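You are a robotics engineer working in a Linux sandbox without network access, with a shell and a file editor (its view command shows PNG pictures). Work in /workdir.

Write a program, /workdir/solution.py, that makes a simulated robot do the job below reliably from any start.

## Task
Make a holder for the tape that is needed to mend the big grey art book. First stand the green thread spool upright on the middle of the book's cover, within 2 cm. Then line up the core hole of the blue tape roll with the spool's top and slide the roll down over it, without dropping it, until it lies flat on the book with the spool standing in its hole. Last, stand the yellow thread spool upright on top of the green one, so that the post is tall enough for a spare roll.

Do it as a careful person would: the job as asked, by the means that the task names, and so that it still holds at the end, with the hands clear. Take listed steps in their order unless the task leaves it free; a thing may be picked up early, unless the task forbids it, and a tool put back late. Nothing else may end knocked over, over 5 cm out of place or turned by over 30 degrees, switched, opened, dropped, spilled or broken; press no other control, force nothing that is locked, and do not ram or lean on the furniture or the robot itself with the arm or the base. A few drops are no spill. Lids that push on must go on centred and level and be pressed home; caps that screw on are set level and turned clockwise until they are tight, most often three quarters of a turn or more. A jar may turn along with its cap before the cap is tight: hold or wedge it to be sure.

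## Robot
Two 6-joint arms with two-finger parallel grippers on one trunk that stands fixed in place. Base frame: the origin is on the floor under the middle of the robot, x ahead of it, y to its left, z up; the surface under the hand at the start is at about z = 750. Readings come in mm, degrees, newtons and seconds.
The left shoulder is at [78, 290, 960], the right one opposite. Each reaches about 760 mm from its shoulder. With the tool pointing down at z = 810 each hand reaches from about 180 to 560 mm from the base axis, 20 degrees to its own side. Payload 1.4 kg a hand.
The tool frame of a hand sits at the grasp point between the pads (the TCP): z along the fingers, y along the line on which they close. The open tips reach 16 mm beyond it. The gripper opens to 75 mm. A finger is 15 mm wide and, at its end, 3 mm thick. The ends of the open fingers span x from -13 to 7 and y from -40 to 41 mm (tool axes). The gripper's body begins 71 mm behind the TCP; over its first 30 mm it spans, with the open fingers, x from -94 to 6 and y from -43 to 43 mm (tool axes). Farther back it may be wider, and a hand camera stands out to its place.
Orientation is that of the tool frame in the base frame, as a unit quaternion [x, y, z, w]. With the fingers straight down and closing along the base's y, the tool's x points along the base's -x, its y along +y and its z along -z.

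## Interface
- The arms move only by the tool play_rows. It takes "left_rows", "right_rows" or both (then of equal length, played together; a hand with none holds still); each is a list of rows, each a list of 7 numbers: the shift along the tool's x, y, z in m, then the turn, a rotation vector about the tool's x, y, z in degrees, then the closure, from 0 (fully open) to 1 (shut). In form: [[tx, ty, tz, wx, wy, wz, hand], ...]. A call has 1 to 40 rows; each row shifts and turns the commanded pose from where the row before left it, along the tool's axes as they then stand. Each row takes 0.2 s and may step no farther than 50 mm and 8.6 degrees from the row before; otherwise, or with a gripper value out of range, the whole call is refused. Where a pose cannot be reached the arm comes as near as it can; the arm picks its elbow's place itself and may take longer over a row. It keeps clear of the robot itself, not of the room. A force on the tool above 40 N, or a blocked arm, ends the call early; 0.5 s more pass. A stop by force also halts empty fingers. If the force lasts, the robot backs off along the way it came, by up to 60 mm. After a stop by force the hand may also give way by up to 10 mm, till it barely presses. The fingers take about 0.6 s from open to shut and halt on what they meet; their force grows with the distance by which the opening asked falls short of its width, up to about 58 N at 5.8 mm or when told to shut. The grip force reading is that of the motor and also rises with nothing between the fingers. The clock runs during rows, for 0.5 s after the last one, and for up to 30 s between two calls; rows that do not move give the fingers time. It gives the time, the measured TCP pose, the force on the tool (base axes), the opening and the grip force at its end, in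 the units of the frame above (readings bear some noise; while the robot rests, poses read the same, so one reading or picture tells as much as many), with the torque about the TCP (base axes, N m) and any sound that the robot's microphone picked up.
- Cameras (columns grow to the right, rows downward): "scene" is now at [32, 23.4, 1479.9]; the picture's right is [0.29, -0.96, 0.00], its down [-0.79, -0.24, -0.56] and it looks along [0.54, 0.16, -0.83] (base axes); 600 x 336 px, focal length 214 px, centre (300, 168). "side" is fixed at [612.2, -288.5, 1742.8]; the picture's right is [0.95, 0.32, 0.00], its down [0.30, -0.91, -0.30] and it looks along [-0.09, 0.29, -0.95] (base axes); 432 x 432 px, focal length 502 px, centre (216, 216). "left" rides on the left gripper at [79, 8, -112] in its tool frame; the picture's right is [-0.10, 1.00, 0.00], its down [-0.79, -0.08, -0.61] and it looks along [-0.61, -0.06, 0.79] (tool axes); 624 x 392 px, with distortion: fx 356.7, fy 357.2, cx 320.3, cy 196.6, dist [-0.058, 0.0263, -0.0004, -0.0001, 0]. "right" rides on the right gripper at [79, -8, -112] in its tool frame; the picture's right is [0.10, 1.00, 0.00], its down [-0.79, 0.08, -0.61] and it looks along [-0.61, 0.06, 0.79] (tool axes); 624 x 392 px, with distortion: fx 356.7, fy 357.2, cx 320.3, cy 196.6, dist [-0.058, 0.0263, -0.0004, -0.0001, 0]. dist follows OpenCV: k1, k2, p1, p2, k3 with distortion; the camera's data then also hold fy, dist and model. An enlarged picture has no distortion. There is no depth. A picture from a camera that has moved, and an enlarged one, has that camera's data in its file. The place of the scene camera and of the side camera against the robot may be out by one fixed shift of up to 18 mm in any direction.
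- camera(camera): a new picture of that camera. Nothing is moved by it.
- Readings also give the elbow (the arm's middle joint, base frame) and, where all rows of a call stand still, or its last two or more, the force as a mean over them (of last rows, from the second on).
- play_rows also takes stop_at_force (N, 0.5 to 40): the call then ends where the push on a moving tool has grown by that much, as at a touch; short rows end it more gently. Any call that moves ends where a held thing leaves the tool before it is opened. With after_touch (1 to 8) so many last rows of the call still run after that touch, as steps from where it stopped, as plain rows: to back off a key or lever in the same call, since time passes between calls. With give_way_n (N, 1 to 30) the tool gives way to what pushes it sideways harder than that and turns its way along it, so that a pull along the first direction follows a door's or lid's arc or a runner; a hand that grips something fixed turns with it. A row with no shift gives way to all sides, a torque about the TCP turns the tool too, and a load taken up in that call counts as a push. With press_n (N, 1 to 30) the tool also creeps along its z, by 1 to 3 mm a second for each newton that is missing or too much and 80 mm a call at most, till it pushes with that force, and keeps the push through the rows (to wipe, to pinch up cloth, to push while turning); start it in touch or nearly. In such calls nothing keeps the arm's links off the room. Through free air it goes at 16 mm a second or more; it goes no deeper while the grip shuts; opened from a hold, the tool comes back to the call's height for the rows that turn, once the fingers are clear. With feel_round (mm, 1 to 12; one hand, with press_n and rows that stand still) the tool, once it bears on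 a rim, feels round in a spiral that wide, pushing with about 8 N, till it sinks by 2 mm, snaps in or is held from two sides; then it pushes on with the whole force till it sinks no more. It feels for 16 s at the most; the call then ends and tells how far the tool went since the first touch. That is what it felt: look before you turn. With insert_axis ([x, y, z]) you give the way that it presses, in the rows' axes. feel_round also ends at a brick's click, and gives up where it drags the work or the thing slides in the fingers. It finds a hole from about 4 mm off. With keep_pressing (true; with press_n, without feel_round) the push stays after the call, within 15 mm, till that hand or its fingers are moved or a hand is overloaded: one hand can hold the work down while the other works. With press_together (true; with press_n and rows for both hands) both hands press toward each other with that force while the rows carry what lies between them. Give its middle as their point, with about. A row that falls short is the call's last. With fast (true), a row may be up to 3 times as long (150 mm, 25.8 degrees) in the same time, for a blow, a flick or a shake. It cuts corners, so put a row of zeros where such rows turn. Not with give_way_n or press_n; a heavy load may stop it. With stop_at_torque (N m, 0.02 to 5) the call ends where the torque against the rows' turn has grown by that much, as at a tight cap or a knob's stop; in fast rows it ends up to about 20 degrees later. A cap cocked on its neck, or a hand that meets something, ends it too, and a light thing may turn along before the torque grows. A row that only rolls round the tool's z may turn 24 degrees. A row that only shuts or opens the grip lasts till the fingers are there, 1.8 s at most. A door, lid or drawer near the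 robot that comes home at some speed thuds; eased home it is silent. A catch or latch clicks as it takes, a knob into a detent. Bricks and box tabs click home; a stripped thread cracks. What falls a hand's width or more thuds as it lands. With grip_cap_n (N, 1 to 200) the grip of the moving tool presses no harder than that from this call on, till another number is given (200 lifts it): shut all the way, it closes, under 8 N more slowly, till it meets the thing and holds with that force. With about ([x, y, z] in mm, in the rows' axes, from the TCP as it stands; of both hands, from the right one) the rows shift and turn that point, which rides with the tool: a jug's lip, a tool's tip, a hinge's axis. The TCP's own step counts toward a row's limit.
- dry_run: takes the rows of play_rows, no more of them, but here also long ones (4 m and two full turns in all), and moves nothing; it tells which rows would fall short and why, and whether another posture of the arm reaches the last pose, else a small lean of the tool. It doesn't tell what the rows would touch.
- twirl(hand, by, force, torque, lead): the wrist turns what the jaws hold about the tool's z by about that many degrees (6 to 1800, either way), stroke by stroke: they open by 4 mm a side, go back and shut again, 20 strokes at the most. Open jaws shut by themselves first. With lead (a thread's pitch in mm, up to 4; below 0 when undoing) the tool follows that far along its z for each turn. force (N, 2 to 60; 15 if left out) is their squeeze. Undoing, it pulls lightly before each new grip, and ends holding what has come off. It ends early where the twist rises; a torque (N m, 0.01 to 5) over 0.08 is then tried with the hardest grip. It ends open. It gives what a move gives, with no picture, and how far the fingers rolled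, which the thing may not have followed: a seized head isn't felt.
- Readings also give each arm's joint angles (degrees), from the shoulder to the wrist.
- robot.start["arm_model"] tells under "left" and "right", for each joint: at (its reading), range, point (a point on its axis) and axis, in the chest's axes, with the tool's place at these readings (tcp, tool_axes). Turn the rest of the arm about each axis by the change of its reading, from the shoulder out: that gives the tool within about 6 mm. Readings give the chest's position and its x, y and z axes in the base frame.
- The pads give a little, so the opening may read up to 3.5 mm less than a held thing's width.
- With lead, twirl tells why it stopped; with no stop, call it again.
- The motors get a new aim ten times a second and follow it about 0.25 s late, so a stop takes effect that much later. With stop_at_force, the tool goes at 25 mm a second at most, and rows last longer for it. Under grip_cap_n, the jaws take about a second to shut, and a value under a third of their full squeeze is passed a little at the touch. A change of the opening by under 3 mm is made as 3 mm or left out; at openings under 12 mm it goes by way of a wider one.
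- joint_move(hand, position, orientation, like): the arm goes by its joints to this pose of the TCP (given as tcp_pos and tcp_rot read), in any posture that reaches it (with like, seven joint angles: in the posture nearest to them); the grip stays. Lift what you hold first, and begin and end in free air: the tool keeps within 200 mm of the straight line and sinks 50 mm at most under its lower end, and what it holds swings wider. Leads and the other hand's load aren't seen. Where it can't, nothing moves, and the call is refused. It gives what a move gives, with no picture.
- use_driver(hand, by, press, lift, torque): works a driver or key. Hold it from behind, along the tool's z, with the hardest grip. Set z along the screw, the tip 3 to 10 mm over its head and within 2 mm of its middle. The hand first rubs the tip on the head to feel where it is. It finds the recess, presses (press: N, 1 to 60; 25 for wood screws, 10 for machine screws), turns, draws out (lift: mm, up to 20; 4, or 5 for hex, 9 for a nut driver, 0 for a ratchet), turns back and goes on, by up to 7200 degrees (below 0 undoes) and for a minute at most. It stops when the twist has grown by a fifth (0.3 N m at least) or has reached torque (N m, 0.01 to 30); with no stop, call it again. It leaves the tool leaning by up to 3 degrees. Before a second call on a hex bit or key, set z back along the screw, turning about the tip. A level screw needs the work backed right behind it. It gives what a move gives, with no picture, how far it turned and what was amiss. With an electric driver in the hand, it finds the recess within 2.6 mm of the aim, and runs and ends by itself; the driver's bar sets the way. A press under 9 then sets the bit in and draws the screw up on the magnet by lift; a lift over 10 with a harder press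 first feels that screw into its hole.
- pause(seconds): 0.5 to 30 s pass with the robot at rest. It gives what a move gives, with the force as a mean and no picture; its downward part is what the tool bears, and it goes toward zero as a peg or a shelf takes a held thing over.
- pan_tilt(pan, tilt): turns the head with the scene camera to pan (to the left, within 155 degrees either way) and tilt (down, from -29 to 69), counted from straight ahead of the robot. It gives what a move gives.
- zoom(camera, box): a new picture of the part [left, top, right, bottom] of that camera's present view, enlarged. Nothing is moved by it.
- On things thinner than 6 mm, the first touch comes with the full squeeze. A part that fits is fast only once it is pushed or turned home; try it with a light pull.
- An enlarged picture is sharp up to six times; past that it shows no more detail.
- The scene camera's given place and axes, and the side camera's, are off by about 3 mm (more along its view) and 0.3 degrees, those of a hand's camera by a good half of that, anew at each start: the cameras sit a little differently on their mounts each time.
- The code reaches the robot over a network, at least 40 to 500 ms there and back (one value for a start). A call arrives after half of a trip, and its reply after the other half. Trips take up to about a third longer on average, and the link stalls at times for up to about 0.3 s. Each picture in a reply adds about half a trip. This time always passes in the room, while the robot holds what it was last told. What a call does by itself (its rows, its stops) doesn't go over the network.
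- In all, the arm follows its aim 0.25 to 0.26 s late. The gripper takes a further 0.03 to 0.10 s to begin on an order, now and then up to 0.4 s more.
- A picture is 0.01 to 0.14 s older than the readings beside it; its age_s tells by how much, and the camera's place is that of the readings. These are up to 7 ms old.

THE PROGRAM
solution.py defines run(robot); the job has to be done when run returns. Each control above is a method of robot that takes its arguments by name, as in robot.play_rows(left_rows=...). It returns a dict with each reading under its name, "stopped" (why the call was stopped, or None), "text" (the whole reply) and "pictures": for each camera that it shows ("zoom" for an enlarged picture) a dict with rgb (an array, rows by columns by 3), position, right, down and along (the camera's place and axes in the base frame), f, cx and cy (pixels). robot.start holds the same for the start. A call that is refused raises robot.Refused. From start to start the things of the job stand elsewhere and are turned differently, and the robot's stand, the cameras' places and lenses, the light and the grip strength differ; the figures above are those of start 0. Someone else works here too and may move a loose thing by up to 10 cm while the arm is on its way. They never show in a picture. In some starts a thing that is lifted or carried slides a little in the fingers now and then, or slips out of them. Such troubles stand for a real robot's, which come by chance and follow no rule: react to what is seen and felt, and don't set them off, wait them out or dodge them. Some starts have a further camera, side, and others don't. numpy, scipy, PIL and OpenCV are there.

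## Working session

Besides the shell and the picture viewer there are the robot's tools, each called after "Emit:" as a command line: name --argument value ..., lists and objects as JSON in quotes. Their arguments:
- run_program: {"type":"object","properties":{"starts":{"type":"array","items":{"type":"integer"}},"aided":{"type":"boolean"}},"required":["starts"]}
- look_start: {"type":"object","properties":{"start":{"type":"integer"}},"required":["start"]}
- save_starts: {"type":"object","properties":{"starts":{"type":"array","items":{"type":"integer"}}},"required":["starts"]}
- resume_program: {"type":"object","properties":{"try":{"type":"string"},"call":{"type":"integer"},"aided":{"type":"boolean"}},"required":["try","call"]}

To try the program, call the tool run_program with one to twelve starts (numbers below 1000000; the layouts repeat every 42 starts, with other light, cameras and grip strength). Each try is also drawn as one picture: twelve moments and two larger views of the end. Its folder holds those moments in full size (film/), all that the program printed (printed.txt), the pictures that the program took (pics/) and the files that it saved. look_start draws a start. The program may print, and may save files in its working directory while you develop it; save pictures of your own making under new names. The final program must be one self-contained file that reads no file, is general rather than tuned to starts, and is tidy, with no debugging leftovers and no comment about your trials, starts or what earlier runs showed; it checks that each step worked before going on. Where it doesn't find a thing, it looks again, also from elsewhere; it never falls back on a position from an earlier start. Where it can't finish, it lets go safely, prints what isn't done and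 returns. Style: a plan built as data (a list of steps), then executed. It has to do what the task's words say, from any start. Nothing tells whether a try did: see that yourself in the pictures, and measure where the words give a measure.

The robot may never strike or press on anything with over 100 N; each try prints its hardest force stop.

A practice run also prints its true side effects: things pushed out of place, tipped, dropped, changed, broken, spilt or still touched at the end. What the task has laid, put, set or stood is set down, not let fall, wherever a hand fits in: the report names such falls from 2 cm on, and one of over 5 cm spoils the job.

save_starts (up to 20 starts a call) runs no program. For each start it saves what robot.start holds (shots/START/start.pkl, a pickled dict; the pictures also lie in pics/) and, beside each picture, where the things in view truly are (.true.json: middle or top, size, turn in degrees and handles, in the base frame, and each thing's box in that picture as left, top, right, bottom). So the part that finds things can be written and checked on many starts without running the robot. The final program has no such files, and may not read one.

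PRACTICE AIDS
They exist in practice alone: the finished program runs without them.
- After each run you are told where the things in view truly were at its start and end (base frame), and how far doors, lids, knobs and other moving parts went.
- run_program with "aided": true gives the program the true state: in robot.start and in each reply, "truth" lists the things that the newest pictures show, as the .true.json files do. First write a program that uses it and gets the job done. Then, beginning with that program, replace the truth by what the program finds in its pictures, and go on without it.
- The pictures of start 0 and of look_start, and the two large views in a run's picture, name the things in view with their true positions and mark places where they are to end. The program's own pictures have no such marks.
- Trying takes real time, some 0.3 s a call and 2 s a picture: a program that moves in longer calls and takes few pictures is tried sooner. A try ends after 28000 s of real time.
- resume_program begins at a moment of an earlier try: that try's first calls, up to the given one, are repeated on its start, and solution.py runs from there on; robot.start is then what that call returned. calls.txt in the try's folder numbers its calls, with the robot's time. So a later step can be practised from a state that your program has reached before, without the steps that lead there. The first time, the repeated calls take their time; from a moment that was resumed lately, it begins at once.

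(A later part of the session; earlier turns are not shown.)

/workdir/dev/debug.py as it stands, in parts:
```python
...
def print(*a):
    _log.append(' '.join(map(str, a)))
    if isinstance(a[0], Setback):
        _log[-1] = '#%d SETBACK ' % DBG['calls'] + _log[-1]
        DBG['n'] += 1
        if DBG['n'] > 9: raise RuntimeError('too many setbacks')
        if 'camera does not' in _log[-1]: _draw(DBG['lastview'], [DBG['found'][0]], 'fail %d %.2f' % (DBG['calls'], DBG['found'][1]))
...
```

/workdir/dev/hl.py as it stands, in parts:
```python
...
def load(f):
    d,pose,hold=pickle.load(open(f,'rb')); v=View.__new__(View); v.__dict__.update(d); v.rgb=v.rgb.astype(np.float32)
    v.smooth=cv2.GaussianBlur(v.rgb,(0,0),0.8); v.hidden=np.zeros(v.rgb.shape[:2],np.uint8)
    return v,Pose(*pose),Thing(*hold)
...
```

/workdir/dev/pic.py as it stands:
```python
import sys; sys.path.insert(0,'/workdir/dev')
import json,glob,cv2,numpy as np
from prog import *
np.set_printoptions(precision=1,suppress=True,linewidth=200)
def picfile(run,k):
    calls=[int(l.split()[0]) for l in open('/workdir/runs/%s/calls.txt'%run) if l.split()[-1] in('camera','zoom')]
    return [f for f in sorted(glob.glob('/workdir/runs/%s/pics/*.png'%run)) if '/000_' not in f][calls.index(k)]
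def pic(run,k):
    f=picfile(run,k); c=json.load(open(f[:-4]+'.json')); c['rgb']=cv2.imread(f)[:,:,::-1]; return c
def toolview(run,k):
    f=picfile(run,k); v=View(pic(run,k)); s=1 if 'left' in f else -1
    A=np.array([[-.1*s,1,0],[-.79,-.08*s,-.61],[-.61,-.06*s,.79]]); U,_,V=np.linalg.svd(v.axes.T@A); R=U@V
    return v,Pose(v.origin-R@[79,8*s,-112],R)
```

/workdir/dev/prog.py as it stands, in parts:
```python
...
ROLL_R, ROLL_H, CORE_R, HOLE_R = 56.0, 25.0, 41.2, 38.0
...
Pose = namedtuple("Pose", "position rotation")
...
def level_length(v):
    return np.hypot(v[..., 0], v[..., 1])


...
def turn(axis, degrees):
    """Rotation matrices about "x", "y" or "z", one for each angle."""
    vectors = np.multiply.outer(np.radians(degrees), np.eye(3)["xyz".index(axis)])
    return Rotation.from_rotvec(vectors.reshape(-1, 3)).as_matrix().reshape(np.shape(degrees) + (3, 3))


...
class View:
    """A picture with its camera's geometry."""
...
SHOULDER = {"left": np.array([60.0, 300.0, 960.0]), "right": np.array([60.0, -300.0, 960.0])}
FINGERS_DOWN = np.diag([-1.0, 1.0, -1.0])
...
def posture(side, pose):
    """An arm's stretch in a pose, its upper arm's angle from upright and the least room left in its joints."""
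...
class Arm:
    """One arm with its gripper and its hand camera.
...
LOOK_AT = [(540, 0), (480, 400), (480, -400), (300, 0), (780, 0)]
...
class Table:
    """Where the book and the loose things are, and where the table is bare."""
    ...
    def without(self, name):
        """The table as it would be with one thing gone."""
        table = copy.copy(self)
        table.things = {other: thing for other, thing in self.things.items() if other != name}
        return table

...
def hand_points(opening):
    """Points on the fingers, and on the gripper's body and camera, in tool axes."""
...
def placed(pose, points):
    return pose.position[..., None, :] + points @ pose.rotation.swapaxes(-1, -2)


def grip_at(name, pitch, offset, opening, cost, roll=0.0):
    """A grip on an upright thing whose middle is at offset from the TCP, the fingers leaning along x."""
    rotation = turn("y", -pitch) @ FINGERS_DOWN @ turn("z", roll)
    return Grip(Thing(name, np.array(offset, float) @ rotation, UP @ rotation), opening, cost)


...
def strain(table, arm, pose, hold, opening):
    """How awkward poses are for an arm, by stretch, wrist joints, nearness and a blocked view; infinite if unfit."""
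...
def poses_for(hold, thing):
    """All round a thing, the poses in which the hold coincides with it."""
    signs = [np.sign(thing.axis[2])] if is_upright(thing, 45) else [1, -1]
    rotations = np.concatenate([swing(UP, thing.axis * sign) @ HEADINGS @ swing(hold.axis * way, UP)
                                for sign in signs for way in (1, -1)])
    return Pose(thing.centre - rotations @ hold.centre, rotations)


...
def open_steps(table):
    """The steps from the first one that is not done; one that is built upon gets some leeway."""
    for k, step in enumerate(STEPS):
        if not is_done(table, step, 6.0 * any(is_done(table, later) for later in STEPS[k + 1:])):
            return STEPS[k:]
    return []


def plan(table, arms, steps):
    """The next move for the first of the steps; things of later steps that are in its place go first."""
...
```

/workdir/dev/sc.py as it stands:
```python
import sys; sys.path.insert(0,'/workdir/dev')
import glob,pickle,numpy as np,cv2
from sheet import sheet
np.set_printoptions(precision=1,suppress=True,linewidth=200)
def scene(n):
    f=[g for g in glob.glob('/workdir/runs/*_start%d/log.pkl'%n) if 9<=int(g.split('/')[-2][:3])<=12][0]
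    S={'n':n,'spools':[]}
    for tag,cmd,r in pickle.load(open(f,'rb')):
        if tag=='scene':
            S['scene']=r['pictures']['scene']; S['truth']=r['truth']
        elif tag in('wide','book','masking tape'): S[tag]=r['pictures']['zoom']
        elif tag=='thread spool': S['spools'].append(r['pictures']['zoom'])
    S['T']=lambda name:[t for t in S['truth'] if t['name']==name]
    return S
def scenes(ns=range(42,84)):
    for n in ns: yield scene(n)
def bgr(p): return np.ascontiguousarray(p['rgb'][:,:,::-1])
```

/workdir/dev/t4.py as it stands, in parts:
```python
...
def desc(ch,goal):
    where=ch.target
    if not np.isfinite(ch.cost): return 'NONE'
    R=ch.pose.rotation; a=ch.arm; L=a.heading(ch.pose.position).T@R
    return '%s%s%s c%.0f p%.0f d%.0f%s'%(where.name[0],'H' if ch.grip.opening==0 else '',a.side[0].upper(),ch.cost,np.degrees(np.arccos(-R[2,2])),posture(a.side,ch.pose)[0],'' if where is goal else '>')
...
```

Emit:
run_program --starts '[84021,84022,84023,84024,84025,84026,84027,84028,84029,84030]'

```text
start 84021: the program ran to its end; ended at 215 s after 182 calls; force stops 0; side effects: none; picture: runs/043_start84021/film.png
truly, at the start (base frame, mm): thread spool middle [702.0, -23.0, 777.0], turned 158.0 degrees; art book middle [630.0, 181.0, 768.0], turned 0.0 degrees; masking tape middle [745.0, -192.0, 762.0], turned -150.0 degrees; thread spool middle [494.0, -114.0, 777.0], turned -92.0 degrees
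truly, at the end (base frame, mm): thread spool middle [629.0, 177.0, 813.0], turned -154.0 degrees; art book middle [630.0, 181.0, 768.0], turned 0.0 degrees; masking tape middle [630.0, 169.0, 798.0], turned -109.0 degrees; thread spool middle [628.0, 176.0, 867.0], turned -63.0 degrees
truly, parts that move: table easel drawer slides from 0 (shut) to 150 (open) mm: 0 at the start, 0 to 0 on the way, 0 at the end; paint dryer power switch turns from 0 (shut) to 50 (open) degrees: -0 at the start, -0 to -0 on the way, -0 at the end
The tape holder stands.

start 84022: the program ran to its end; ended at 192 s after 149 calls; force stops 0; side effects: none; picture: runs/043_start84022/film.png
truly, at the start (base frame, mm): thread spool middle [463.0, 104.0, 777.0], turned 30.0 degrees; art book middle [524.0, 309.0, 768.0], turned -90.0 degrees; masking tape middle [754.0, 33.0, 762.0], turned -173.0 degrees; thread spool middle [474.0, -122.0, 777.0], turned -154.0 degrees
truly, at the end (base frame, mm): thread spool middle [527.0, 309.0, 813.0], turned 50.0 degrees; art book middle [524.0, 309.0, 768.0], turned -90.0 degrees; masking tape middle [528.0, 317.0, 798.0], turned -152.0 degrees; thread spool middle [524.0, 310.0, 867.0], turned -106.0 degrees
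truly, parts that move: table easel drawer slides from 0 (shut) to 150 (open) mm: 0 at the start, 0 to 0 on the way, 0 at the end
The tape holder stands.

start 84023: the program ran to its end; ended at 261 s after 207 calls; force stops 0; side effects: none; picture: runs/043_start84023/film.png
truly, at the start (base frame, mm): thread spool middle [483.0, -97.0, 777.0], turned 88.0 degrees; art book middle [683.0, 96.0, 768.0], turned 98.0 degrees; masking tape middle [763.0, -229.0, 762.0], turned 21.0 degrees; thread spool middle [553.0, -263.0, 777.0], turned 59.0 degrees
truly, at the end (base frame, mm): thread spool middle [686.0, 95.0, 813.0], turned 102.0 degrees; art book middle [683.0, 96.0, 768.0], turned 98.0 degrees; masking tape middle [687.0, 103.0, 798.0], turned 95.0 degrees; thread spool middle [685.0, 94.0, 867.0], turned 119.0 degrees
truly, parts that move: table easel drawer slides from 0 (shut) to 150 (open) mm: 0 at the start, 0 to 0 on the way, 0 at the end; paint dryer power switch turns from 0 (shut) to 50 (open) degrees: -0 at the start, -0 to -0 on the way, -0 at the end
The tape holder stands.

start 84024: the program ran to its end; ended at 185 s after 150 calls; force stops 0; side effects: none; picture: runs/043_start84024/film.png
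truly, at the start (base frame, mm): thread spool middle [649.0, 9.0, 777.0], turned -154.0 degrees; art book middle [587.0, 241.0, 768.0], turned 92.0 degrees; masking tape middle [639.0, -133.0, 762.0], turned -73.0 degrees; thread spool middle [521.0, -65.0, 777.0], turned 37.0 degrees
truly, at the end (base frame, mm): thread spool middle [592.0, 239.0, 813.0], turned -140.0 degrees; art book middle [587.0, 241.0, 768.0], turned 92.0 degrees; masking tape middle [596.0, 247.0, 798.0], turned -24.0 degrees; thread spool middle [591.0, 239.0, 867.0], turned 68.0 degrees
truly, parts that move: table easel drawer slides from 0 (shut) to 150 (open) mm: 0 at the start, 0 to 0 on the way, 0 at the end; paint dryer power switch turns from 0 (shut) to 50 (open) degrees: -0 at the start, -0 to -0 on the way, -0 at the end
something has been moved
The tape holder stands.

start 84025: the program ran to its end; ended at 260 s after 225 calls; force stops 0; side effects: none; picture: runs/043_start84025/film.png
truly, at the start (base frame, mm): thread spool middle [700.0, -134.0, 777.0], turned 140.0 degrees; art book middle [646.0, 131.0, 768.0], turned 177.0 degrees; masking tape middle [759.0, -251.0, 762.0], turned -155.0 degrees; thread spool middle [595.0, -207.0, 777.0], turned -11.0 degrees
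truly, at the end (base frame, mm): thread spool middle [648.0, 127.0, 813.0], turned -179.0 degrees; art book middle [646.0, 131.0, 768.0], turned 177.0 degrees; masking tape middle [644.0, 119.0, 798.0], turned -121.0 degrees; thread spool middle [643.0, 128.0, 867.0], turned 27.0 degrees
truly, parts that move: table easel drawer slides from 0 (shut) to 150 (open) mm: 0 at the start, 0 to 0 on the way, 0 at the end; paint dryer power switch turns from 0 (shut) to 50 (open) degrees: -0 at the start, -0 to -0 on the way, -0 at the end
the green spool has been moved
The tape holder stands.

start 84026: the program ran to its end; ended at 214 s after 165 calls; force stops 0; side effects: none; picture: runs/043_start84026/film.png
truly, at the start (base frame, mm): thread spool middle [491.0, 63.0, 777.0], turned 9.0 degrees; art book middle [718.0, 168.0, 768.0], turned 1.0 degrees; masking tape middle [737.0, -130.0, 762.0], turned 25.0 degrees; thread spool middle [465.0, -200.0, 777.0], turned -85.0 degrees
truly, at the end (base frame, mm): thread spool middle [719.0, 165.0, 813.0], turned -10.0 degrees; art book middle [718.0, 168.0, 768.0], turned 1.0 degrees; masking tape middle [713.0, 172.0, 798.0], turned 100.0 degrees; thread spool middle [719.0, 166.0, 867.0], turned -45.0 degrees
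truly, parts that move: table easel drawer slides from 0 (shut) to 150 (open) mm: 0 at the start, 0 to 0 on the way, 0 at the end; paint dryer power switch turns from 0 (shut) to 50 (open) degrees: -0 at the start, -0 to -0 on the way, -0 at the end
the hand camera does not find the green spool where it was
The tape holder stands.

start 84027: the program ran to its end; ended at 262 s after 178 calls; force stops 0; side effects: none; picture: runs/043_start84027/film.png
truly, at the start (base frame, mm): thread spool middle [511.0, -95.0, 777.0], turned -76.0 degrees; art book middle [617.0, 168.0, 768.0], turned -80.0 degrees; masking tape middle [713.0, -147.0, 762.0], turned -109.0 degrees; thread spool middle [493.0, -166.0, 777.0], turned -21.0 degrees
truly, at the end (base frame, mm): thread spool middle [618.0, 168.0, 813.0], turned -38.0 degrees; art book middle [617.0, 168.0, 768.0], turned -80.0 degrees; masking tape middle [619.0, 159.0, 798.0], turned -66.0 degrees; thread spool middle [618.0, 168.0, 867.0], turned 18.0 degrees
truly, parts that move: table easel drawer slides from 0 (shut) to 150 (open) mm: 0 at the start, 0 to 0 on the way, 0 at the end
the hand camera does not find the green spool where it was
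The tape holder stands.

start 84028: the program ran to its end; ended at 254 s after 221 calls; force stops 0; side effects: none; picture: runs/043_start84028/film.png
truly, at the start (base frame, mm): thread spool middle [517.0, -153.0, 777.0], turned 117.0 degrees; art book middle [639.0, 86.0, 768.0], turned 97.0 degrees; masking tape middle [730.0, -203.0, 762.0], turned -158.0 degrees; thread spool middle [595.0, -320.0, 777.0], turned -126.0 degrees
truly, at the end (base frame, mm): thread spool middle [639.0, 81.0, 813.0], turned 153.0 degrees; art book middle [639.0, 86.0, 768.0], turned 97.0 degrees; masking tape middle [642.0, 89.0, 798.0], turned -85.0 degrees; thread spool middle [637.0, 83.0, 867.0], turned -65.0 degrees
truly, parts that move: table easel drawer slides from 0 (shut) to 150 (open) mm: 0 at the start, 0 to 0 on the way, 0 at the end; paint dryer power switch turns from 0 (shut) to 50 (open) degrees: -0 at the start, -0 to -0 on the way, -0 at the end
the hand camera does not find the green spool where it was
The tape holder stands.

start 84029: the program ran to its end; ended at 152 s after 134 calls; force stops 0; side effects: none; picture: runs/043_start84029/film.png
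truly, at the start (base frame, mm): thread spool middle [505.0, 1.0, 777.0], turned -154.0 degrees; art book middle [565.0, 257.0, 768.0], turned 107.0 degrees; masking tape middle [643.0, -78.0, 762.0], turned -36.0 degrees; thread spool middle [464.0, -100.0, 777.0], turned 44.0 degrees
truly, at the end (base frame, mm): thread spool middle [564.0, 254.0, 813.0], turned -112.0 degrees; art book middle [565.0, 257.0, 768.0], turned 107.0 degrees; masking tape middle [565.0, 245.0, 798.0], turned -11.0 degrees; thread spool middle [563.0, 255.0, 867.0], turned 82.0 degrees
truly, parts that move: table easel drawer slides from 0 (shut) to 150 (open) mm: 0 at the start, 0 to 0 on the way, 0 at the end
The tape holder stands.

start 84030: the program ran to its end; ended at 196 s after 164 calls; force stops 0; side effects: none; picture: runs/043_start84030/film.png
truly, at the start (base frame, mm): thread spool middle [518.0, -79.0, 777.0], turned 106.0 degrees; art book middle [645.0, 197.0, 768.0], turned -93.0 degrees; masking tape middle [663.0, -165.0, 762.0], turned -22.0 degrees; thread spool middle [483.0, -247.0, 777.0], turned 117.0 degrees
truly, at the end (base frame, mm): thread spool middle [646.0, 196.0, 813.0], turned 137.0 degrees; art book middle [645.0, 197.0, 768.0], turned -93.0 degrees; masking tape middle [649.0, 204.0, 798.0], turned 41.0 degrees; thread spool middle [646.0, 196.0, 867.0], turned 178.0 degrees
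truly, parts that move: table easel drawer slides from 0 (shut) to 150 (open) mm: 0 at the start, 0 to 0 on the way, 0 at the end; paint dryer power switch turns from 0 (shut) to 50 (open) degrees: -0 at the start, -0 to -0 on the way, -0 at the end
The tape holder stands.
```

Emit:
run_program --starts '[84031,84032,84033,84034,84035,84036,84037,84038,84039,84040,84041]'

```text
start 84031: the program ran to its end; ended at 272 s after 195 calls; force stops 0; side effects: none; picture: runs/044_start84031/film.png
truly, at the start (base frame, mm): thread spool middle [538.0, -68.0, 777.0], turned -135.0 degrees; art book middle [592.0, 183.0, 768.0], turned -81.0 degrees; masking tape middle [754.0, -100.0, 762.0], turned 105.0 degrees; thread spool middle [644.0, -196.0, 777.0], turned 127.0 degrees
truly, at the end (base frame, mm): thread spool middle [592.0, 176.0, 813.0], turned -118.0 degrees; art book middle [592.0, 183.0, 768.0], turned -81.0 degrees; masking tape middle [592.0, 167.0, 798.0], turned 128.0 degrees; thread spool middle [590.0, 176.0, 867.0], turned 179.0 degrees
truly, parts that move: table easel drawer slides from 0 (shut) to 150 (open) mm: 0 at the start, 0 to 0 on the way, 0 at the end
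the hand camera does not find the tape roll where it was
The tape holder stands.

start 84032: the program ran to its end; ended at 260 s after 168 calls; force stops 0; side effects: none; picture: runs/044_start84032/film.png
truly, at the start (base frame, mm): thread spool middle [517.0, -128.0, 777.0], turned 14.0 degrees; art book middle [622.0, 64.0, 768.0], turned 92.0 degrees; masking tape middle [756.0, -259.0, 762.0], turned 135.0 degrees; thread spool middle [466.0, -191.0, 777.0], turned 162.0 degrees
truly, at the end (base frame, mm): thread spool middle [623.0, 64.0, 813.0], turned 36.0 degrees; art book middle [622.0, 64.0, 768.0], turned 92.0 degrees; masking tape middle [626.0, 56.0, 798.0], turned 111.0 degrees; thread spool middle [623.0, 63.0, 867.0], turned -128.0 degrees
truly, parts that move: table easel drawer slides from 0 (shut) to 150 (open) mm: 0 at the start, 0 to 0 on the way, 0 at the end
the hand camera does not find the yellow spool where it was
The tape holder stands.

start 84033: the program ran to its end; ended at 236 s after 156 calls; force stops 0; side effects: none; picture: runs/044_start84033/film.png
truly, at the start (base frame, mm): thread spool middle [494.0, 22.0, 777.0], turned -171.0 degrees; art book middle [539.0, 301.0, 768.0], turned 99.0 degrees; masking tape middle [719.0, 56.0, 762.0], turned -125.0 degrees; thread spool middle [579.0, -76.0, 777.0], turned 18.0 degrees
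truly, at the end (base frame, mm): thread spool middle [541.0, 301.0, 813.0], turned -146.0 degrees; art book middle [539.0, 301.0, 768.0], turned 99.0 degrees; masking tape middle [543.0, 293.0, 798.0], turned -117.0 degrees; thread spool middle [536.0, 300.0, 867.0], turned 50.0 degrees
truly, parts that move: table easel drawer slides from 0 (shut) to 150 (open) mm: 0 at the start, 0 to 0 on the way, 0 at the end
The tape holder stands.

start 84034: the program ran to its end; ended at 249 s after 218 calls; force stops 0; side effects: none; picture: runs/044_start84034/film.png
truly, at the start (base frame, mm): thread spool middle [567.0, -188.0, 777.0], turned -100.0 degrees; art book middle [631.0, 67.0, 768.0], turned 94.0 degrees; masking tape middle [756.0, -171.0, 762.0], turned 3.0 degrees; thread spool middle [637.0, -302.0, 777.0], turned 160.0 degrees
truly, at the end (base frame, mm): thread spool middle [633.0, 65.0, 813.0], turned -86.0 degrees; art book middle [631.0, 67.0, 768.0], turned 94.0 degrees; masking tape middle [629.0, 58.0, 798.0], turned 27.0 degrees; thread spool middle [632.0, 65.0, 867.0], turned -173.0 degrees
truly, parts that move: table easel drawer slides from 0 (shut) to 150 (open) mm: 0 at the start, 0 to 0 on the way, 0 at the end
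The tape holder stands.

start 84035: the program ran to its end; ended at 166 s after 137 calls; force stops 0; side effects: none; picture: runs/044_start84035/film.png
truly, at the start (base frame, mm): thread spool middle [437.0, -213.0, 777.0], turned -162.0 degrees; art book middle [667.0, -25.0, 768.0], turned 3.0 degrees; masking tape middle [793.0, -269.0, 762.0], turned 170.0 degrees; thread spool middle [543.0, -346.0, 777.0], turned -42.0 degrees
truly, at the end (base frame, mm): thread spool middle [669.0, -28.0, 813.0], turned -144.0 degrees; art book middle [667.0, -25.0, 768.0], turned 3.0 degrees; masking tape middle [674.0, -35.0, 798.0], turned -173.0 degrees; thread spool middle [664.0, -30.0, 867.0], turned -10.0 degrees
truly, parts that move: table easel drawer slides from 0 (shut) to 150 (open) mm: 0 at the start, 0 to 0 on the way, 0 at the end; paint dryer power switch turns from 0 (shut) to 50 (open) degrees: -0 at the start, -0 to -0 on the way, -0 at the end
the green spool has been moved
The tape holder stands.

start 84036: the program ran to its end; ended at 105 s after 94 calls; force stops 0; side effects: none; picture: runs/044_start84036/film.png
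truly, at the start (base frame, mm): thread spool middle [528.0, -183.0, 777.0], turned 22.0 degrees; art book middle [437.0, -1.0, 768.0], turned 133.0 degrees; masking tape middle [743.0, -47.0, 762.0], turned 44.0 degrees; thread spool middle [623.0, -241.0, 777.0], turned 69.0 degrees; blank watercolour board middle [361.0, 297.0, 751.0], turned -45.0 degrees; watercolour pan middle [456.0, 350.0, 758.0], turned -135.0 degrees; watercolour pan middle [414.0, 392.0, 758.0], turned -135.0 degrees; wash brush middle [325.0, 417.0, 755.0], turned -133.0 degrees
truly, at the end (base frame, mm): thread spool middle [438.0, 0.0, 813.0], turned 70.0 degrees; art book middle [437.0, -1.0, 768.0], turned 133.0 degrees; masking tape middle [823.0, -48.0, 762.0], turned 51.0 degrees; thread spool middle [623.0, -241.0, 777.0], turned 69.0 degrees; wet watercolour board middle [191.0, 481.0, 751.0], turned -47.0 degrees; wash brush middle [325.0, 417.0, 755.0], turned -133.0 degrees; taped line drawing middle [262.0, 757.0, 810.0], turned -45.0 degrees; paint dryer middle [444.0, 511.0, 784.0], turned 45.0 degrees; light box middle [262.0, 757.0, 780.0], turned -45.0 degrees; paint dryer power switch middle [487.0, 531.0, 820.0], turned to -0.0 degrees (shut 0.0, open 50.0); watercolour pan middle [414.0, 392.0, 758.0], turned -135.0 degrees; blank watercolour board middle [361.0, 297.0, 751.0], turned -45.0 degrees; watercolour pan middle [456.0, 350.0, 758.0], turned -135.0 degrees
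truly, parts that move: light box power switch turns from 0 (shut) to 50 (open) degrees: -0 at the start, -0 to -0 on the way, -0 at the end; paint dryer power switch turns from 0 (shut) to 50 (open) degrees: -0 at the start, -0 to -0 on the way, -0 at the end; table easel drawer slides from 0 (shut) to 150 (open) mm: 0 at the start, 0 to 0 on the way, 0 at the end
the hand camera does not find the tape roll where it was
Not done: slide the tape roll down over the green spool; stand the yellow spool on top of the green one

start 84037: the program ran to its end; ended at 191 s after 113 calls; force stops 0; side effects: none; picture: runs/044_start84037/film.png
truly, at the start (base frame, mm): thread spool middle [331.0, -35.0, 777.0], turned 104.0 degrees; art book middle [607.0, -80.0, 768.0], turned 132.0 degrees; masking tape middle [469.0, -285.0, 762.0], turned -45.0 degrees; thread spool middle [316.0, -139.0, 777.0], turned -22.0 degrees
truly, at the end (base frame, mm): thread spool middle [609.0, -72.0, 813.0], turned 65.0 degrees; art book middle [607.0, -80.0, 768.0], turned 132.0 degrees; masking tape middle [611.0, -80.0, 798.0], turned -45.0 degrees; thread spool middle [605.0, -73.0, 867.0], turned -60.0 degrees; drawing folder middle [279.0, -718.0, 766.0], turned 137.0 degrees; sketchbook middle [124.0, -746.0, 761.0], turned 137.0 degrees; sketchbook middle [141.0, -750.0, 755.0], turned 132.0 degrees
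truly, parts that move: table easel drawer slides from 0 (shut) to 150 (open) mm: 0 at the start, 0 to 0 on the way, 0 at the end; paint dryer power switch turns from 0 (shut) to 50 (open) degrees: -0 at the start, -0 to -0 on the way, -0 at the end
something has been moved
The tape holder stands.

start 84038: the program ran to its end; ended at 172 s after 136 calls; force stops 0; side effects: none; picture: runs/044_start84038/film.png
truly, at the start (base frame, mm): thread spool middle [472.0, -70.0, 777.0], turned -44.0 degrees; art book middle [516.0, 292.0, 768.0], turned -91.0 degrees; masking tape middle [657.0, -48.0, 762.0], turned -13.0 degrees; thread spool middle [552.0, -141.0, 777.0], turned -67.0 degrees
truly, at the end (base frame, mm): thread spool middle [518.0, 292.0, 813.0], turned -7.0 degrees; art book middle [516.0, 292.0, 768.0], turned -91.0 degrees; masking tape middle [522.0, 301.0, 798.0], turned 13.0 degrees; thread spool middle [518.0, 292.0, 867.0], turned -22.0 degrees
truly, parts that move: table easel drawer slides from 0 (shut) to 150 (open) mm: 0 at the start, 0 to 0 on the way, 0 at the end; paint dryer power switch turns from 0 (shut) to 50 (open) degrees: -0 at the start, -0 to -0 on the way, -0 at the end
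The tape holder stands.

start 84039: the program ran to its end; ended at 195 s after 122 calls; force stops 0; side effects: none; picture: runs/044_start84039/film.png
truly, at the start (base frame, mm): thread spool middle [491.0, -183.0, 777.0], turned -93.0 degrees; art book middle [652.0, 31.0, 768.0], turned 93.0 degrees; masking tape middle [818.0, -219.0, 762.0], turned -166.0 degrees; thread spool middle [531.0, -313.0, 777.0], turned -165.0 degrees
truly, at the end (base frame, mm): thread spool middle [650.0, 23.0, 813.0], turned -73.0 degrees; art book middle [652.0, 31.0, 768.0], turned 93.0 degrees; masking tape middle [653.0, 14.0, 798.0], turned -157.0 degrees; thread spool middle [652.0, 24.0, 867.0], turned -129.0 degrees
truly, parts that move: table easel drawer slides from 0 (shut) to 150 (open) mm: 0 at the start, 0 to 0 on the way, 0 at the end
The tape holder stands.

start 84040: the program ran to its end; ended at 190 s after 124 calls; force stops 0; side effects: none; picture: runs/044_start84040/film.png
truly, at the start (base frame, mm): thread spool middle [460.0, 128.0, 777.0], turned -177.0 degrees; art book middle [642.0, 296.0, 768.0], turned 89.0 degrees; masking tape middle [649.0, -7.0, 762.0], turned 18.0 degrees; thread spool middle [482.0, -97.0, 777.0], turned 17.0 degrees
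truly, at the end (base frame, mm): thread spool middle [642.0, 294.0, 813.0], turned -151.0 degrees; art book middle [642.0, 296.0, 768.0], turned 89.0 degrees; masking tape middle [645.0, 304.0, 798.0], turned 42.0 degrees; thread spool middle [637.0, 294.0, 867.0], turned 58.0 degrees
truly, parts that move: table easel drawer slides from 0 (shut) to 150 (open) mm: 0 at the start, 0 to 0 on the way, 0 at the end; paint dryer power switch turns from 0 (shut) to 50 (open) degrees: -0 at the start, -0 to -0 on the way, -0 at the end
the hand camera does not find the green spool where it was
The tape holder stands.

start 84041: the program ran to its end; ended at 231 s after 175 calls; force stops 0; side effects: none; picture: runs/044_start84041/film.png
truly, at the start (base frame, mm): thread spool middle [516.0, -123.0, 777.0], turned 148.0 degrees; art book middle [643.0, 97.0, 768.0], turned -177.0 degrees; masking tape middle [646.0, -268.0, 762.0], turned -38.0 degrees; thread spool middle [451.0, -229.0, 777.0], turned 118.0 degrees
truly, at the end (base frame, mm): thread spool middle [641.0, 90.0, 813.0], turned -164.0 degrees; art book middle [643.0, 97.0, 768.0], turned -177.0 degrees; masking tape middle [646.0, 97.0, 798.0], turned 14.0 degrees; thread spool middle [636.0, 92.0, 867.0], turned 178.0 degrees
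truly, parts that move: table easel drawer slides from 0 (shut) to 150 (open) mm: 0 at the start, 0 to 0 on the way, 0 at the end; paint dryer power switch turns from 0 (shut) to 50 (open) degrees: -0 at the start, -0 to -0 on the way, -0 at the end
the hand camera does not find the yellow spool where it was
The tape holder stands.
```

View /workdir/runs/044_start84036/film.png

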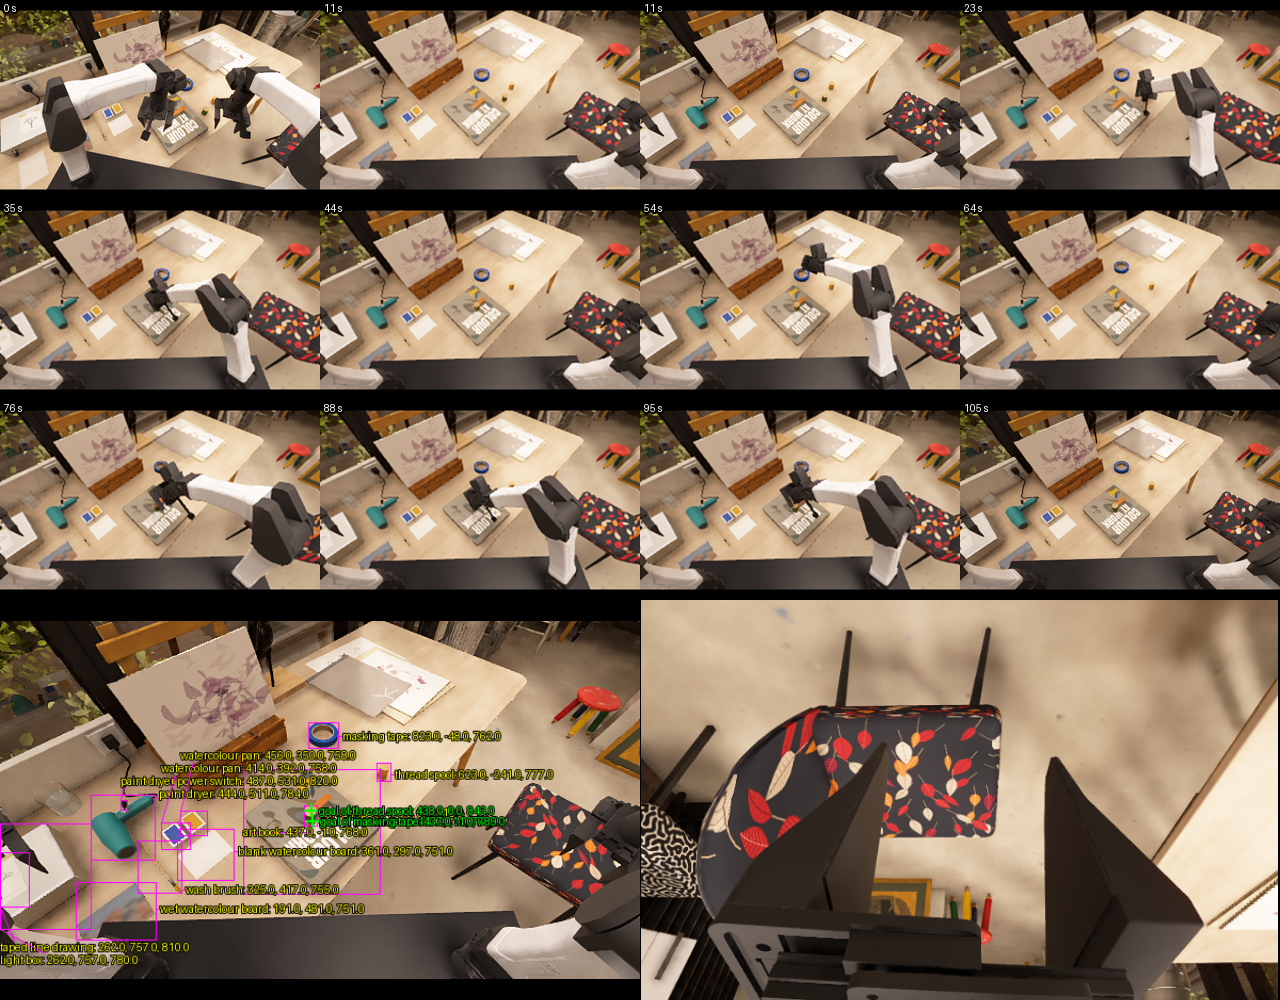

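```bash
cd /workdir; tail -n +38 runs/044_start84036/calls.txt | cut -c1-60 | tr '\n' ';' | tr -s ' '; echo; ls runs/044_start84036/pics | grep png | tail -30 | tr '\n' ' '
```

```text
38 45.6 s zoom;39 45.9 s zoom;40 46.2 s zoom;41 49.2 s play_rows;42 54.2 s play_rows;43 55.6 s play_rows;44 55.7 s zoom;45 55.9 s camera;46 57.6 s play_rows;47 57.7 s camera;48 59.0 s play_rows;49 64.4 s play_rows;50 64.5 s zoom;51 65.1 s zoom;52 65.5 s zoom;53 65.8 s zoom;54 66.1 s zoom;55 67.9 s zoom;56 68.5 s zoom;57 69.2 s zoom;58 69.5 s zoom;59 69.8 s zoom;60 71.6 s play_rows;61 76.0 s play_rows;62 76.8 s play_rows;63 76.9 s zoom;64 77.2 s camera;65 79.0 s play_rows;66 79.1 s camera;67 80.8 s play_rows;68 80.9 s camera;69 81.9 s play_rows;70 82.0 s camera;71 83.6 s play_rows;72 85.2 s play_rows;73 85.2 s camera;74 86.3 s play_rows;75 86.4 s zoom;76 86.7 s camera;77 88.1 s play_rows;78 89.1 s play_rows;79 89.9 s play_rows;80 90.9 s play_rows;81 91.7 s play_rows;82 92.9 s play_rows;83 94.7 s play_rows;84 99.4 s play_rows;85 99.5 s zoom;86 100.3 s zoom;87 100.9 s zoom;88 101.2 s zoom;89 101.5 s zoom;90 103.0 s zoom;91 104.0 s zoom;92 104.6 s zoom;93 104.9 s zoom;94 105.2 s zoom;
054_right.png 056_right.png 060_zoom.png 061_zoom.png 062_zoom.png 063_zoom.png 064_zoom.png 065_zoom.png 066_zoom.png 067_zoom.png 068_zoom.png 070_zoom.png 075_zoom.png 076_right.png 078_right.png 080_right.png 083_right.png 086_right.png 088_zoom.png 089_right.png 100_zoom.png 101_zoom.png 103_zoom.png 104_zoom.png 105_zoom.png 106_zoom.png 107_zoom.png 108_zoom.png 109_zoom.png 110_zoom.png 
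```

```bash
cd /workdir/dev; head -37 ../runs/044_start84036/calls.txt | awk '{printf "%s %s; ", $1, $4}'; echo; cat > rp.py <<'EOF'
from pic import *
from t4 import desc
import pickle
class Replay:
    def __init__(s,run,k): s.run,s.k=run,k; s.start=pickle.load(open('/workdir/shots/0/start.pkl','rb'))
    def zoom(s,**kw): s.k+=1; return {'pictures':{'zoom':pic(s.run,s.k-1)}}
def survey(run,cam,k):
    r=Replay(run,k); t=Table(r); t.camera=View(pic(run,cam)); t.facing=LOOK_AT[0]; t.survey()
    print('survey',k,'..',r.k-1,'book',t.book,*['%s %s'%(n,x.centre-t.book[:3]) for n,x in t.things.items()])
    return t,[Arm(r,s) for s in SHOULDER]
if __name__=='__main__':
    for k in map(int,sys.argv[3:]):
        t,arms=survey(sys.argv[1],int(sys.argv[2]),k); st=open_steps(t); print([s.name for s in st]); m=plan(t,arms,st); print(desc(m,None))
EOF
python3 rp.py 044_start84036 4 5 36 50 85 90
```

```text
1 play_rows; 2 play_rows; 3 pan_tilt; 4 camera; 5 zoom; 6 zoom; 7 zoom; 8 zoom; 9 zoom; 10 play_rows; 11 play_rows; 12 play_rows; 13 zoom; 14 camera; 15 play_rows; 16 camera; 17 play_rows; 18 camera; 19 play_rows; 20 play_rows; 21 camera; 22 play_rows; 23 play_rows; 24 zoom; 25 zoom; 26 camera; 27 play_rows; 28 play_rows; 29 play_rows; 30 play_rows; 31 play_rows; 32 play_rows; 33 play_rows; 34 play_rows; 35 play_rows; 36 zoom; 37 zoom; 
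survey 5 .. 9 book [435.7  11.  787.7 133. ] green [  90.7 -181.9   -9.1] yellow [ 185.1 -240.1   -9.2] tape [305.8 -46.7 -24. ]
['green', 'tape', 'yellow']
gR c0 p37 d373>
survey 36 .. 40 book [435.7  11.  787.6 132.9] green [ 8.2 -7.3 27. ] yellow [ 185.1 -240.    -9.2] tape [305.8 -46.7 -24. ]
['tape', 'yellow']
tHR c15 p58 d493>
survey 50 .. 54 book [435.7  11.  787.6 132.9] green [ 8.2 -7.3 27. ] yellow [ 185.1 -240.    -9.2] tape [385.1 -48.  -24. ]
['tape', 'yellow']
NONE
survey 85 .. 89 book [435.7  11.  787.6 132.9] green [ 1.  1. 27.] yellow [ 185.1 -240.    -9.2] tape [385.1 -47.9 -24. ]
['tape', 'yellow']
NONE
survey 90 .. 94 book [435.7  11.  787.6 133. ] green [ 1.  1. 27.] yellow [ 185.1 -240.    -9.2] tape [385.1 -47.9 -24. ]
['tape', 'yellow']
NONE
```

```bash
cd /workdir/dev; cat > rp2.py <<'EOF'
from rp import *
import prog
t,arms=survey('044_start84036',4,50); arm=arms[1]; roll=t.things['tape']
print('dist',level_length(roll.centre-SHOULDER['right']))
t2=t.without('yellow')
print('pitch roll | tip radius 40 / 47 : least stretch, body gap, cost')
for pitch in (58,62,66,70,74,78):
  line='%d'%pitch
  for r in (0,50,70,90,105,-50,-70,-90,-105):
    R=turn("y", -pitch) @ FINGERS_DOWN @ turn("z", r); tip=R@[7,0,16]
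    g=grip_at('tape',pitch,tip+[45,0,-1-ROLL_H/2],0.0,0,r)
    P=poses_for(g.hold,roll); st,_,room=posture('right',P); st=np.where(room>2,st,999); k=st.argmin()
    p=Pose(P.position[k],P.rotation[k]); f,b=(placed(p,x) for x in hand_points(0))
    line+=' | %d: %3.0f %3.0f %3.0f %3.0f'%(r,st[k],b[:,2].min()-t.floor,f[:,2].min()-t.floor,strain(t2,arm,P,g.hold,0.0).min())
  print(line)
EOF
python3 rp2.py; grep -h PULL ../runs/0[23]*/dbg.txt | awk '{print $8}' | sort | uniq -c; grep -h PULL ../runs/0[23]*/dbg.txt | sed 's/.*hold//' | sort | uniq -c
```

```text
survey 50 .. 54 book [435.7  11.  787.6 132.9] green [ 8.2 -7.3 27. ] yellow [ 185.1 -240.    -9.2] tape [385.1 -48.  -24. ]
dist 804.9728241153712
pitch roll | tip radius 40 / 47 : least stretch, body gap, cost
58 | 0: 550  20  26 inf | 50: 537  34  24 inf | 70: 528  38  23 inf | 90: 520  35  23 inf | 105: 514  15  21  25 | -50: 537  33  24 inf | -70: 528  38  23 inf | -90: 519  35  23 inf | -105: 514  15  21  25
62 | 0: 538   8  26 inf | 50: 527  24  24 inf | 70: 519  31  23 inf | 90: 513  29  23  19 | 105: 508   7  20  20 | -50: 527  24  24 inf | -70: 519  31  23 inf | -90: 512  29  23  19 | -105: 508   7  20  21
66 | 0: 528  -3  26 inf | 50: 518  14  24 inf | 70: 512  25  23  23 | 90: 507  22  23  13 | 105: 503  -1  14 inf | -50: 518  14  24 inf | -70: 512  25  23  18 | -90: 506  22  23  13 | -105: 504  -1  14 inf
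70 | 0: 519 -15  26 inf | 50: 511   3  23  42 | 70: 507  18  23  22 | 90: 503  15  23  11 | 105: 501  -8   8 inf | -50: 511   3  23  35 | -70: 506  18  23  13 | -90: 503  15  23  11 | -105: 502  -8   8 inf
74 | 0: 512 -26  26 inf | 50: 506  -8  23 inf | 70: 503  11  23  19 | 90: 501   8  23  12 | 105: 500 -15   2 inf | -50: 506  -8  23 inf | -70: 502  11  23  11 | -90: 501   8  23  11 | -105: 501 -15   3 inf
78 | 0: 506 -37  26 inf | 50: 502 -18  23 inf | 70: 501   5  20  26 | 90: 501   2  19  31 | 105: 502 -22  -3 inf | -50: 502 -19  23 inf | -70: 501   5  20  19 | -90: 501   2  19  30 | -105: 502 -22  -3 inf
     21 50
     31 54
      9 58
      1 59
      5 62
      1 66
      4  (-0.1 -8.5 30.4)
     11  (-0.1 8.5 30.4)
      1  (-1.5 0.0 55.0)
      1  (-2.6 -5.5 30.4)
      4  (-2.6 5.5 30.4)
     11  (-4.0 0.0 30.4)
     21  (-6.6 0.0 31.4)
      6  (1.6 -6.5 28.6)
      2  (1.6 6.5 28.6)
      1  (1.6 6.5 39.9)
      2  (3.2 -4.5 38.7)
      3  (3.2 4.5 55.8)
      1  (4.9 2.5 56.4)
```

```bash
cd /workdir; for f in $(grep -lE "PULL.* 5[56]\.[0-9]\)" runs/0[23]*/dbg.txt); do echo "== $f"; grep -B1 -A16 -E "PULL.* 5[56]\.[0-9]\)" $f | grep -vE "book sides|refresh|find" | cut -c1-150 | sed 's/green.*tape/tape/' | head -36; done | head -90
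```

```text
== runs/024_start165/dbg.txt
#38 SURVEY book (645.2 41.1 782.5 92.4) tape (166.6 -252.7 -23.7)
#38 PULL tape right cost 27.0 pitch 62 yaw -36 d486 hold (3.2 4.5 55.8)
   #39 r n2 at (198.2 -517.4 1001.1) lag (-3.2 -0.1 1.1) d374 F (-3.2 0.2 -1.8) w0.0/45 
   #40 r n22 at (669.6 -218.7 930.5) lag (-4.2 -1.3 0.5) d430 F (-8.4 -0.1 0.2) w0.0/44 
   #41 r n5 at (675.8 -217.6 854.0) lag (2.1 -1.0 8.5) d414 F (2.2 -1.4 2.8) w0.0/44 
  #43 see tape s0.99 moved (8.2 -7.2 17.4) rel (143.9 -19.3 -77.8) lean (0.7 3.8 -0.0)
   #44 r n5 at (736.2 -223.2 838.3) lag (-1.9 -0.7 3.7) d452 F (-7.0 -0.1 2.8) w0.0/44 
  #45 see tape s1.00 moved (-2.3 1.7 3.6) rel (82.5 -2.3 -58.6) lean (0.4 3.9 -0.0)
   #46 r n4 at (770.9 -221.2 810.2) lag (0.5 -0.6 9.2) d485 F (-10.2 1.3 2.5) w0.0/44 
  #47 see tape s0.75 moved (0.2 -0.8 0.8) rel (48.0 -1.0 -29.7) lean (0.4 3.8 -0.0)
   #48 r n15 at (626.6 -221.6 801.8) lag (3.1 -1.6 0.8) d340 F (4.9 -1.3 -2.6) w0.0/44 
   #49 r n5 at (621.2 -222.1 862.1) lag (-2.3 -1.3 -8.9) d340 F (0.9 0.6 -3.7) w0.0/44 
   #50 r n23 at (199.7 -518.9 998.4) lag (-1.1 0.3 -1.6) d363 F (-0.1 -0.2 0.3) w0.0/44 
#55 SURVEY book (645.3 41.1 782.3 92.4) tape (27.9 -255.3 -23.6)
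#55 TAKE tape right cost 6.8 pitch 51 yaw -2 d438 hold (8.7 -48.0 1.9)
   #56 r n2 at (198.7 -519.3 998.0) lag (-1.3 -0.7 -2.0) d363 F (-1.9 0.8 -0.8) w54.1/0 
== runs/027_start249/dbg.txt
#39 SURVEY book (649.1 25.7 789.0 92.7) tape (165.8 -249.5 -23.9)
#39 PULL tape right cost 26.0 pitch 62 yaw -35 d489 hold (3.2 4.5 55.8)
   #40 r n2 at (200.8 -518.8 999.1) lag (-0.6 1.3 -0.9) d374 F (1.6 -0.2 0.1) w0.0/42 
   #41 r n21 at (671.6 -231.2 933.1) lag (-5.5 -1.2 3.1) d433 F (-8.9 0.9 -0.4) w0.0/42 
   #42 r n4 at (678.8 -230.1 860.7) lag (1.8 -0.9 8.5) d418 F (0.3 -0.8 2.4) w0.0/42 
  #44 see tape s1.00 moved (2.3 9.8 7.4) rel (138.3 0.8 -88.2) lean (0.7 3.9 0.0)
   #45 r n5 at (732.4 -220.5 834.1) lag (-1.3 -1.9 3.2) d448 F (-12.3 1.2 3.6) w0.0/42 
  #46 see tape s0.99 moved (-2.0 1.4 3.3) rel (82.0 -1.8 -58.3) lean (0.2 4.1 -0.0)
   #47 r n4 at (767.5 -215.7 807.7) lag (2.3 -0.1 10.1) d481 F (-13.8 0.4 4.4) w0.0/42 
  #48 see tape s0.68 moved (0.3 0.5 0.4) rel (46.9 -2.0 -31.5) lean (0.2 4.1 -0.0)
   #49 r n1 at (765.5 -217.3 802.8) lag (3.4 0.0 9.6) d478 F (1.7 -0.6 2.5) w0.0/42 
  #50 see tape s0.67 moved (0.6 -1.3 0.3) rel (49.7 -1.9 -26.3) lean (0.2 4.1 -0.0)
   #51 r n15 at (619.3 -218.1 801.2) lag (5.9 -1.0 8.0) d331 F (3.6 -0.3 -2.0) w0.0/42 
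   #52 r n5 at (612.9 -217.3 858.1) lag (-0.3 0.7 -5.1) d329 F (2.5 -0.8 -3.5) w0.0/42 
   #53 r n23 at (201.2 -518.1 999.7) lag (-0.9 2.0 -0.3) d362 F (-2.9 1.8 -1.1) w0.0/42 
#58 SURVEY book (649.0 25.7 789.3 92.7) tape (20.7 -250.1 -24.0)
== runs/028_start254/dbg.txt
#285 SURVEY book (648.7 119.5 786.2 82.2) tape (103.7 -306.5 -24.0) yellow (-8.8 -404.0 -9.1)
#285 PULL tape right cost 23.1 pitch 58 yaw -31 d485 hold (-1.5 0.0 55.0)
   #286 r n2 at (200.5 -519.0 998.6) lag (-0.6 1.0 -1.4) d374 F (-2.4 0.2 -0.9) w0.0/44 
   #287 r n20 at (629.7 -141.0 932.9) lag (1.7 0.6 2.9) d474 F (-11.4 -2.4 -2.3) w0.0/45 
   #288 r n4 at (633.3 -140.0 866.6) lag (5.5 0.6 8.2) d453 F (0.9 -0.1 1.4) w0.0/44 
#293 SURVEY book (648.7 119.5 786.2 82.2) tape (103.7 -306.5 -24.0) yellow (2.3 -368.7 -9.2)
#293 SETBACK something has been moved
   #294 r n3 at (627.4 -141.8 883.9) lag (-0.7 0.4 -14.5) d463 F (0.5 0.2 -3.2) w0.0/44 
   #295 r n21 at (200.5 -518.2 998.7) lag (-1.2 1.4 -1.3) d374 F (-5.0 0.8 -3.5) w0.0/45 
#326 SURVEY book (648.7 119.5 786.1 82.2) tape (103.6 -306.5 -24.0)
   #327 l n10 at (377.2 303.7 990.7) lag (-2.8 3.7 0.7) d412 F (-7.1 0.7 -3.9) w66.1/0 
   #329 l n7 at (286.5 77.1 988.4) lag (-2.2 2.6 -1.6) d412 F (3.0 0.0 1.1) w66.1/0 
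   #331 l n18 at (200.1 522.6 1000.8) lag (2.3 1.3 0.8) d372 F (-0.1 -1.5 -1.0) w66.1/0 
#331 SURVEY book (648.7 119.5 786.1 82.2) tape (103.6 -306.5 -24.0) yellow (-9.1 -404.3 -9.0)
--
#376 SURVEY book (648.7 119.5 786.0 82.2) tape (103.8 -306.5 -23.9) yellow (-7.5 -405.2 -9.0)
#376 PULL tape right cost 29.5 pitch 66 yaw -57 d436 hold (4.9 2.5 56.4)
   #377 r n2 at (202.6 -519.2 997.0) lag (0.7 2.6 -3.0) d374 F (-1.9 0.3 0.4) w0.0/44 
   #378 r n26 at (610.2 -145.5 931.4) lag (-7.0 -0.1 1.4) d382 F (-7.1 -1.9 0.5) w0.0/44 
   #379 r n5 at (618.3 -142.2 850.3) lag (1.7 0.9 8.1) d366 F (-1.1 -1.6 3.2) w0.0/44 
  #384 see tape s1.00 moved (-6.2 6.9 -2.9) rel (110.8 -72.7 -91.2) lean (2.0 -1.4 0.0)
   #385 r n4 at (662.9 -156.2 820.2) lag (0.4 3.8 5.7) d405 F (-5.4 0.2 2.8) w0.0/44 
  #386 see tape s0.99 moved (-1.2 -5.2 0.9) rel (72.3 -49.2 -60.2) lean (2.1 -1.7 0.0)
   #387 r n4 at (696.2 -175.6 784.3) lag (1.4 2.9 6.0) d432 F (-10.4 0.6 4.1) w0.0/44 
  #388 see tape s0.59 moved (-0.0 -0.7 0.8) rel (45.3 -21.5 -23.6) lean (2.1 -1.7 0.0)
   #389 r n10 at (615.2 -148.0 783.8) lag (5.6 -2.1 5.5) d363 F (5.0 -0.7 -2.6) w0.0/45 
   #390 r n5 at (610.3 -148.1 843.7) lag (0.9 -0.9 -4.6) d361 F (3.2 0.5 -4.5) w0.0/44 
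   #391 r n29 at (201.4 -518.6 999.2) lag (-0.4 1.9 -0.8) d378 F (-4.3 1.8 -1.9) w0.0/45 
#422 SURVEY book (648.9 119.6 785.9 82.2) tape (26.6 -283.2 -24.0)
== runs/029_start333/dbg.txt
#39 SURVEY book (659.4 23.5 784.1 92.5) tape (166.7 -252.3 -23.5)
#39 PULL tape right cost 30.3 pitch 62 yaw -34 d499 hold (3.2 4.5 55.8)
   #40 r n2 at (198.1 -518.9 998.3) lag (-1.9 -1.0 -1.7) d374 F (-1.3 1.2 -0.7) w0.0/41 
   #41 r n21 at (685.9 -238.7 934.9) lag (-2.4 -4.4 4.9) d443 F (-11.9 0.8 -0.9) w0.0/40 
   #42 r n5 at (689.6 -235.1 857.2) lag (1.6 -1.2 9.9) d428 F (2.4 -0.9 1.9) w0.0/41 
  #44 see tape s1.00 moved (-9.7 16.2 12.2) rel (126.7 8.4 -84.5) lean (0.8 3.8 0.0)
   #45 r n4 at (730.8 -219.8 836.3) lag (-1.7 -1.6 5.2) d447 F (-9.3 -0.2 3.0) w0.0/41 
  #46 see tape s1.00 moved (-1.9 0.7 2.8) rel (82.3 -3.3 -60.8) lean (0.4 3.9 -0.0)
   #47 r n4 at (765.1 -216.8 803.8) lag (0.7 -0.0 8.5) d480 F (-10.0 -1.5 3.1) w0.0/41 
  #48 see tape s0.69 moved (0.6 1.1 0.1) rel (48.4 -1.0 -28.1) lean (0.4 3.9 -0.0)
   #49 r n16 at (602.6 -217.2 786.7) lag (-2.4 -0.1 -8.6) d323 F (4.6 -1.1 -3.3) w0.0/41 
   #50 r n5 at (603.9 -217.4 858.5) lag (-1.2 -0.5 -6.8) d321 F (0.6 -0.7 -3.6) w0.0/40 
   #51 r n23 at (200.9 -518.1 1000.0) lag (-1.1 1.8 0.0) d363 F (-2.9 0.9 -2.0) w0.0/40 
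#56 SURVEY book (659.4 23.5 784.1 92.5) tape (134.9 -252.4 -23.5)
#56 PULL tape right cost 16.0 pitch 54 yaw -40 d486 hold (-0.1 8.5 30.4)
   #57 r n2 at (200.7 -518.5 1000.2) lag (-0.9 1.4 0.2) d363 F (-1.7 -0.1 -2.5) w0.0/41 
```

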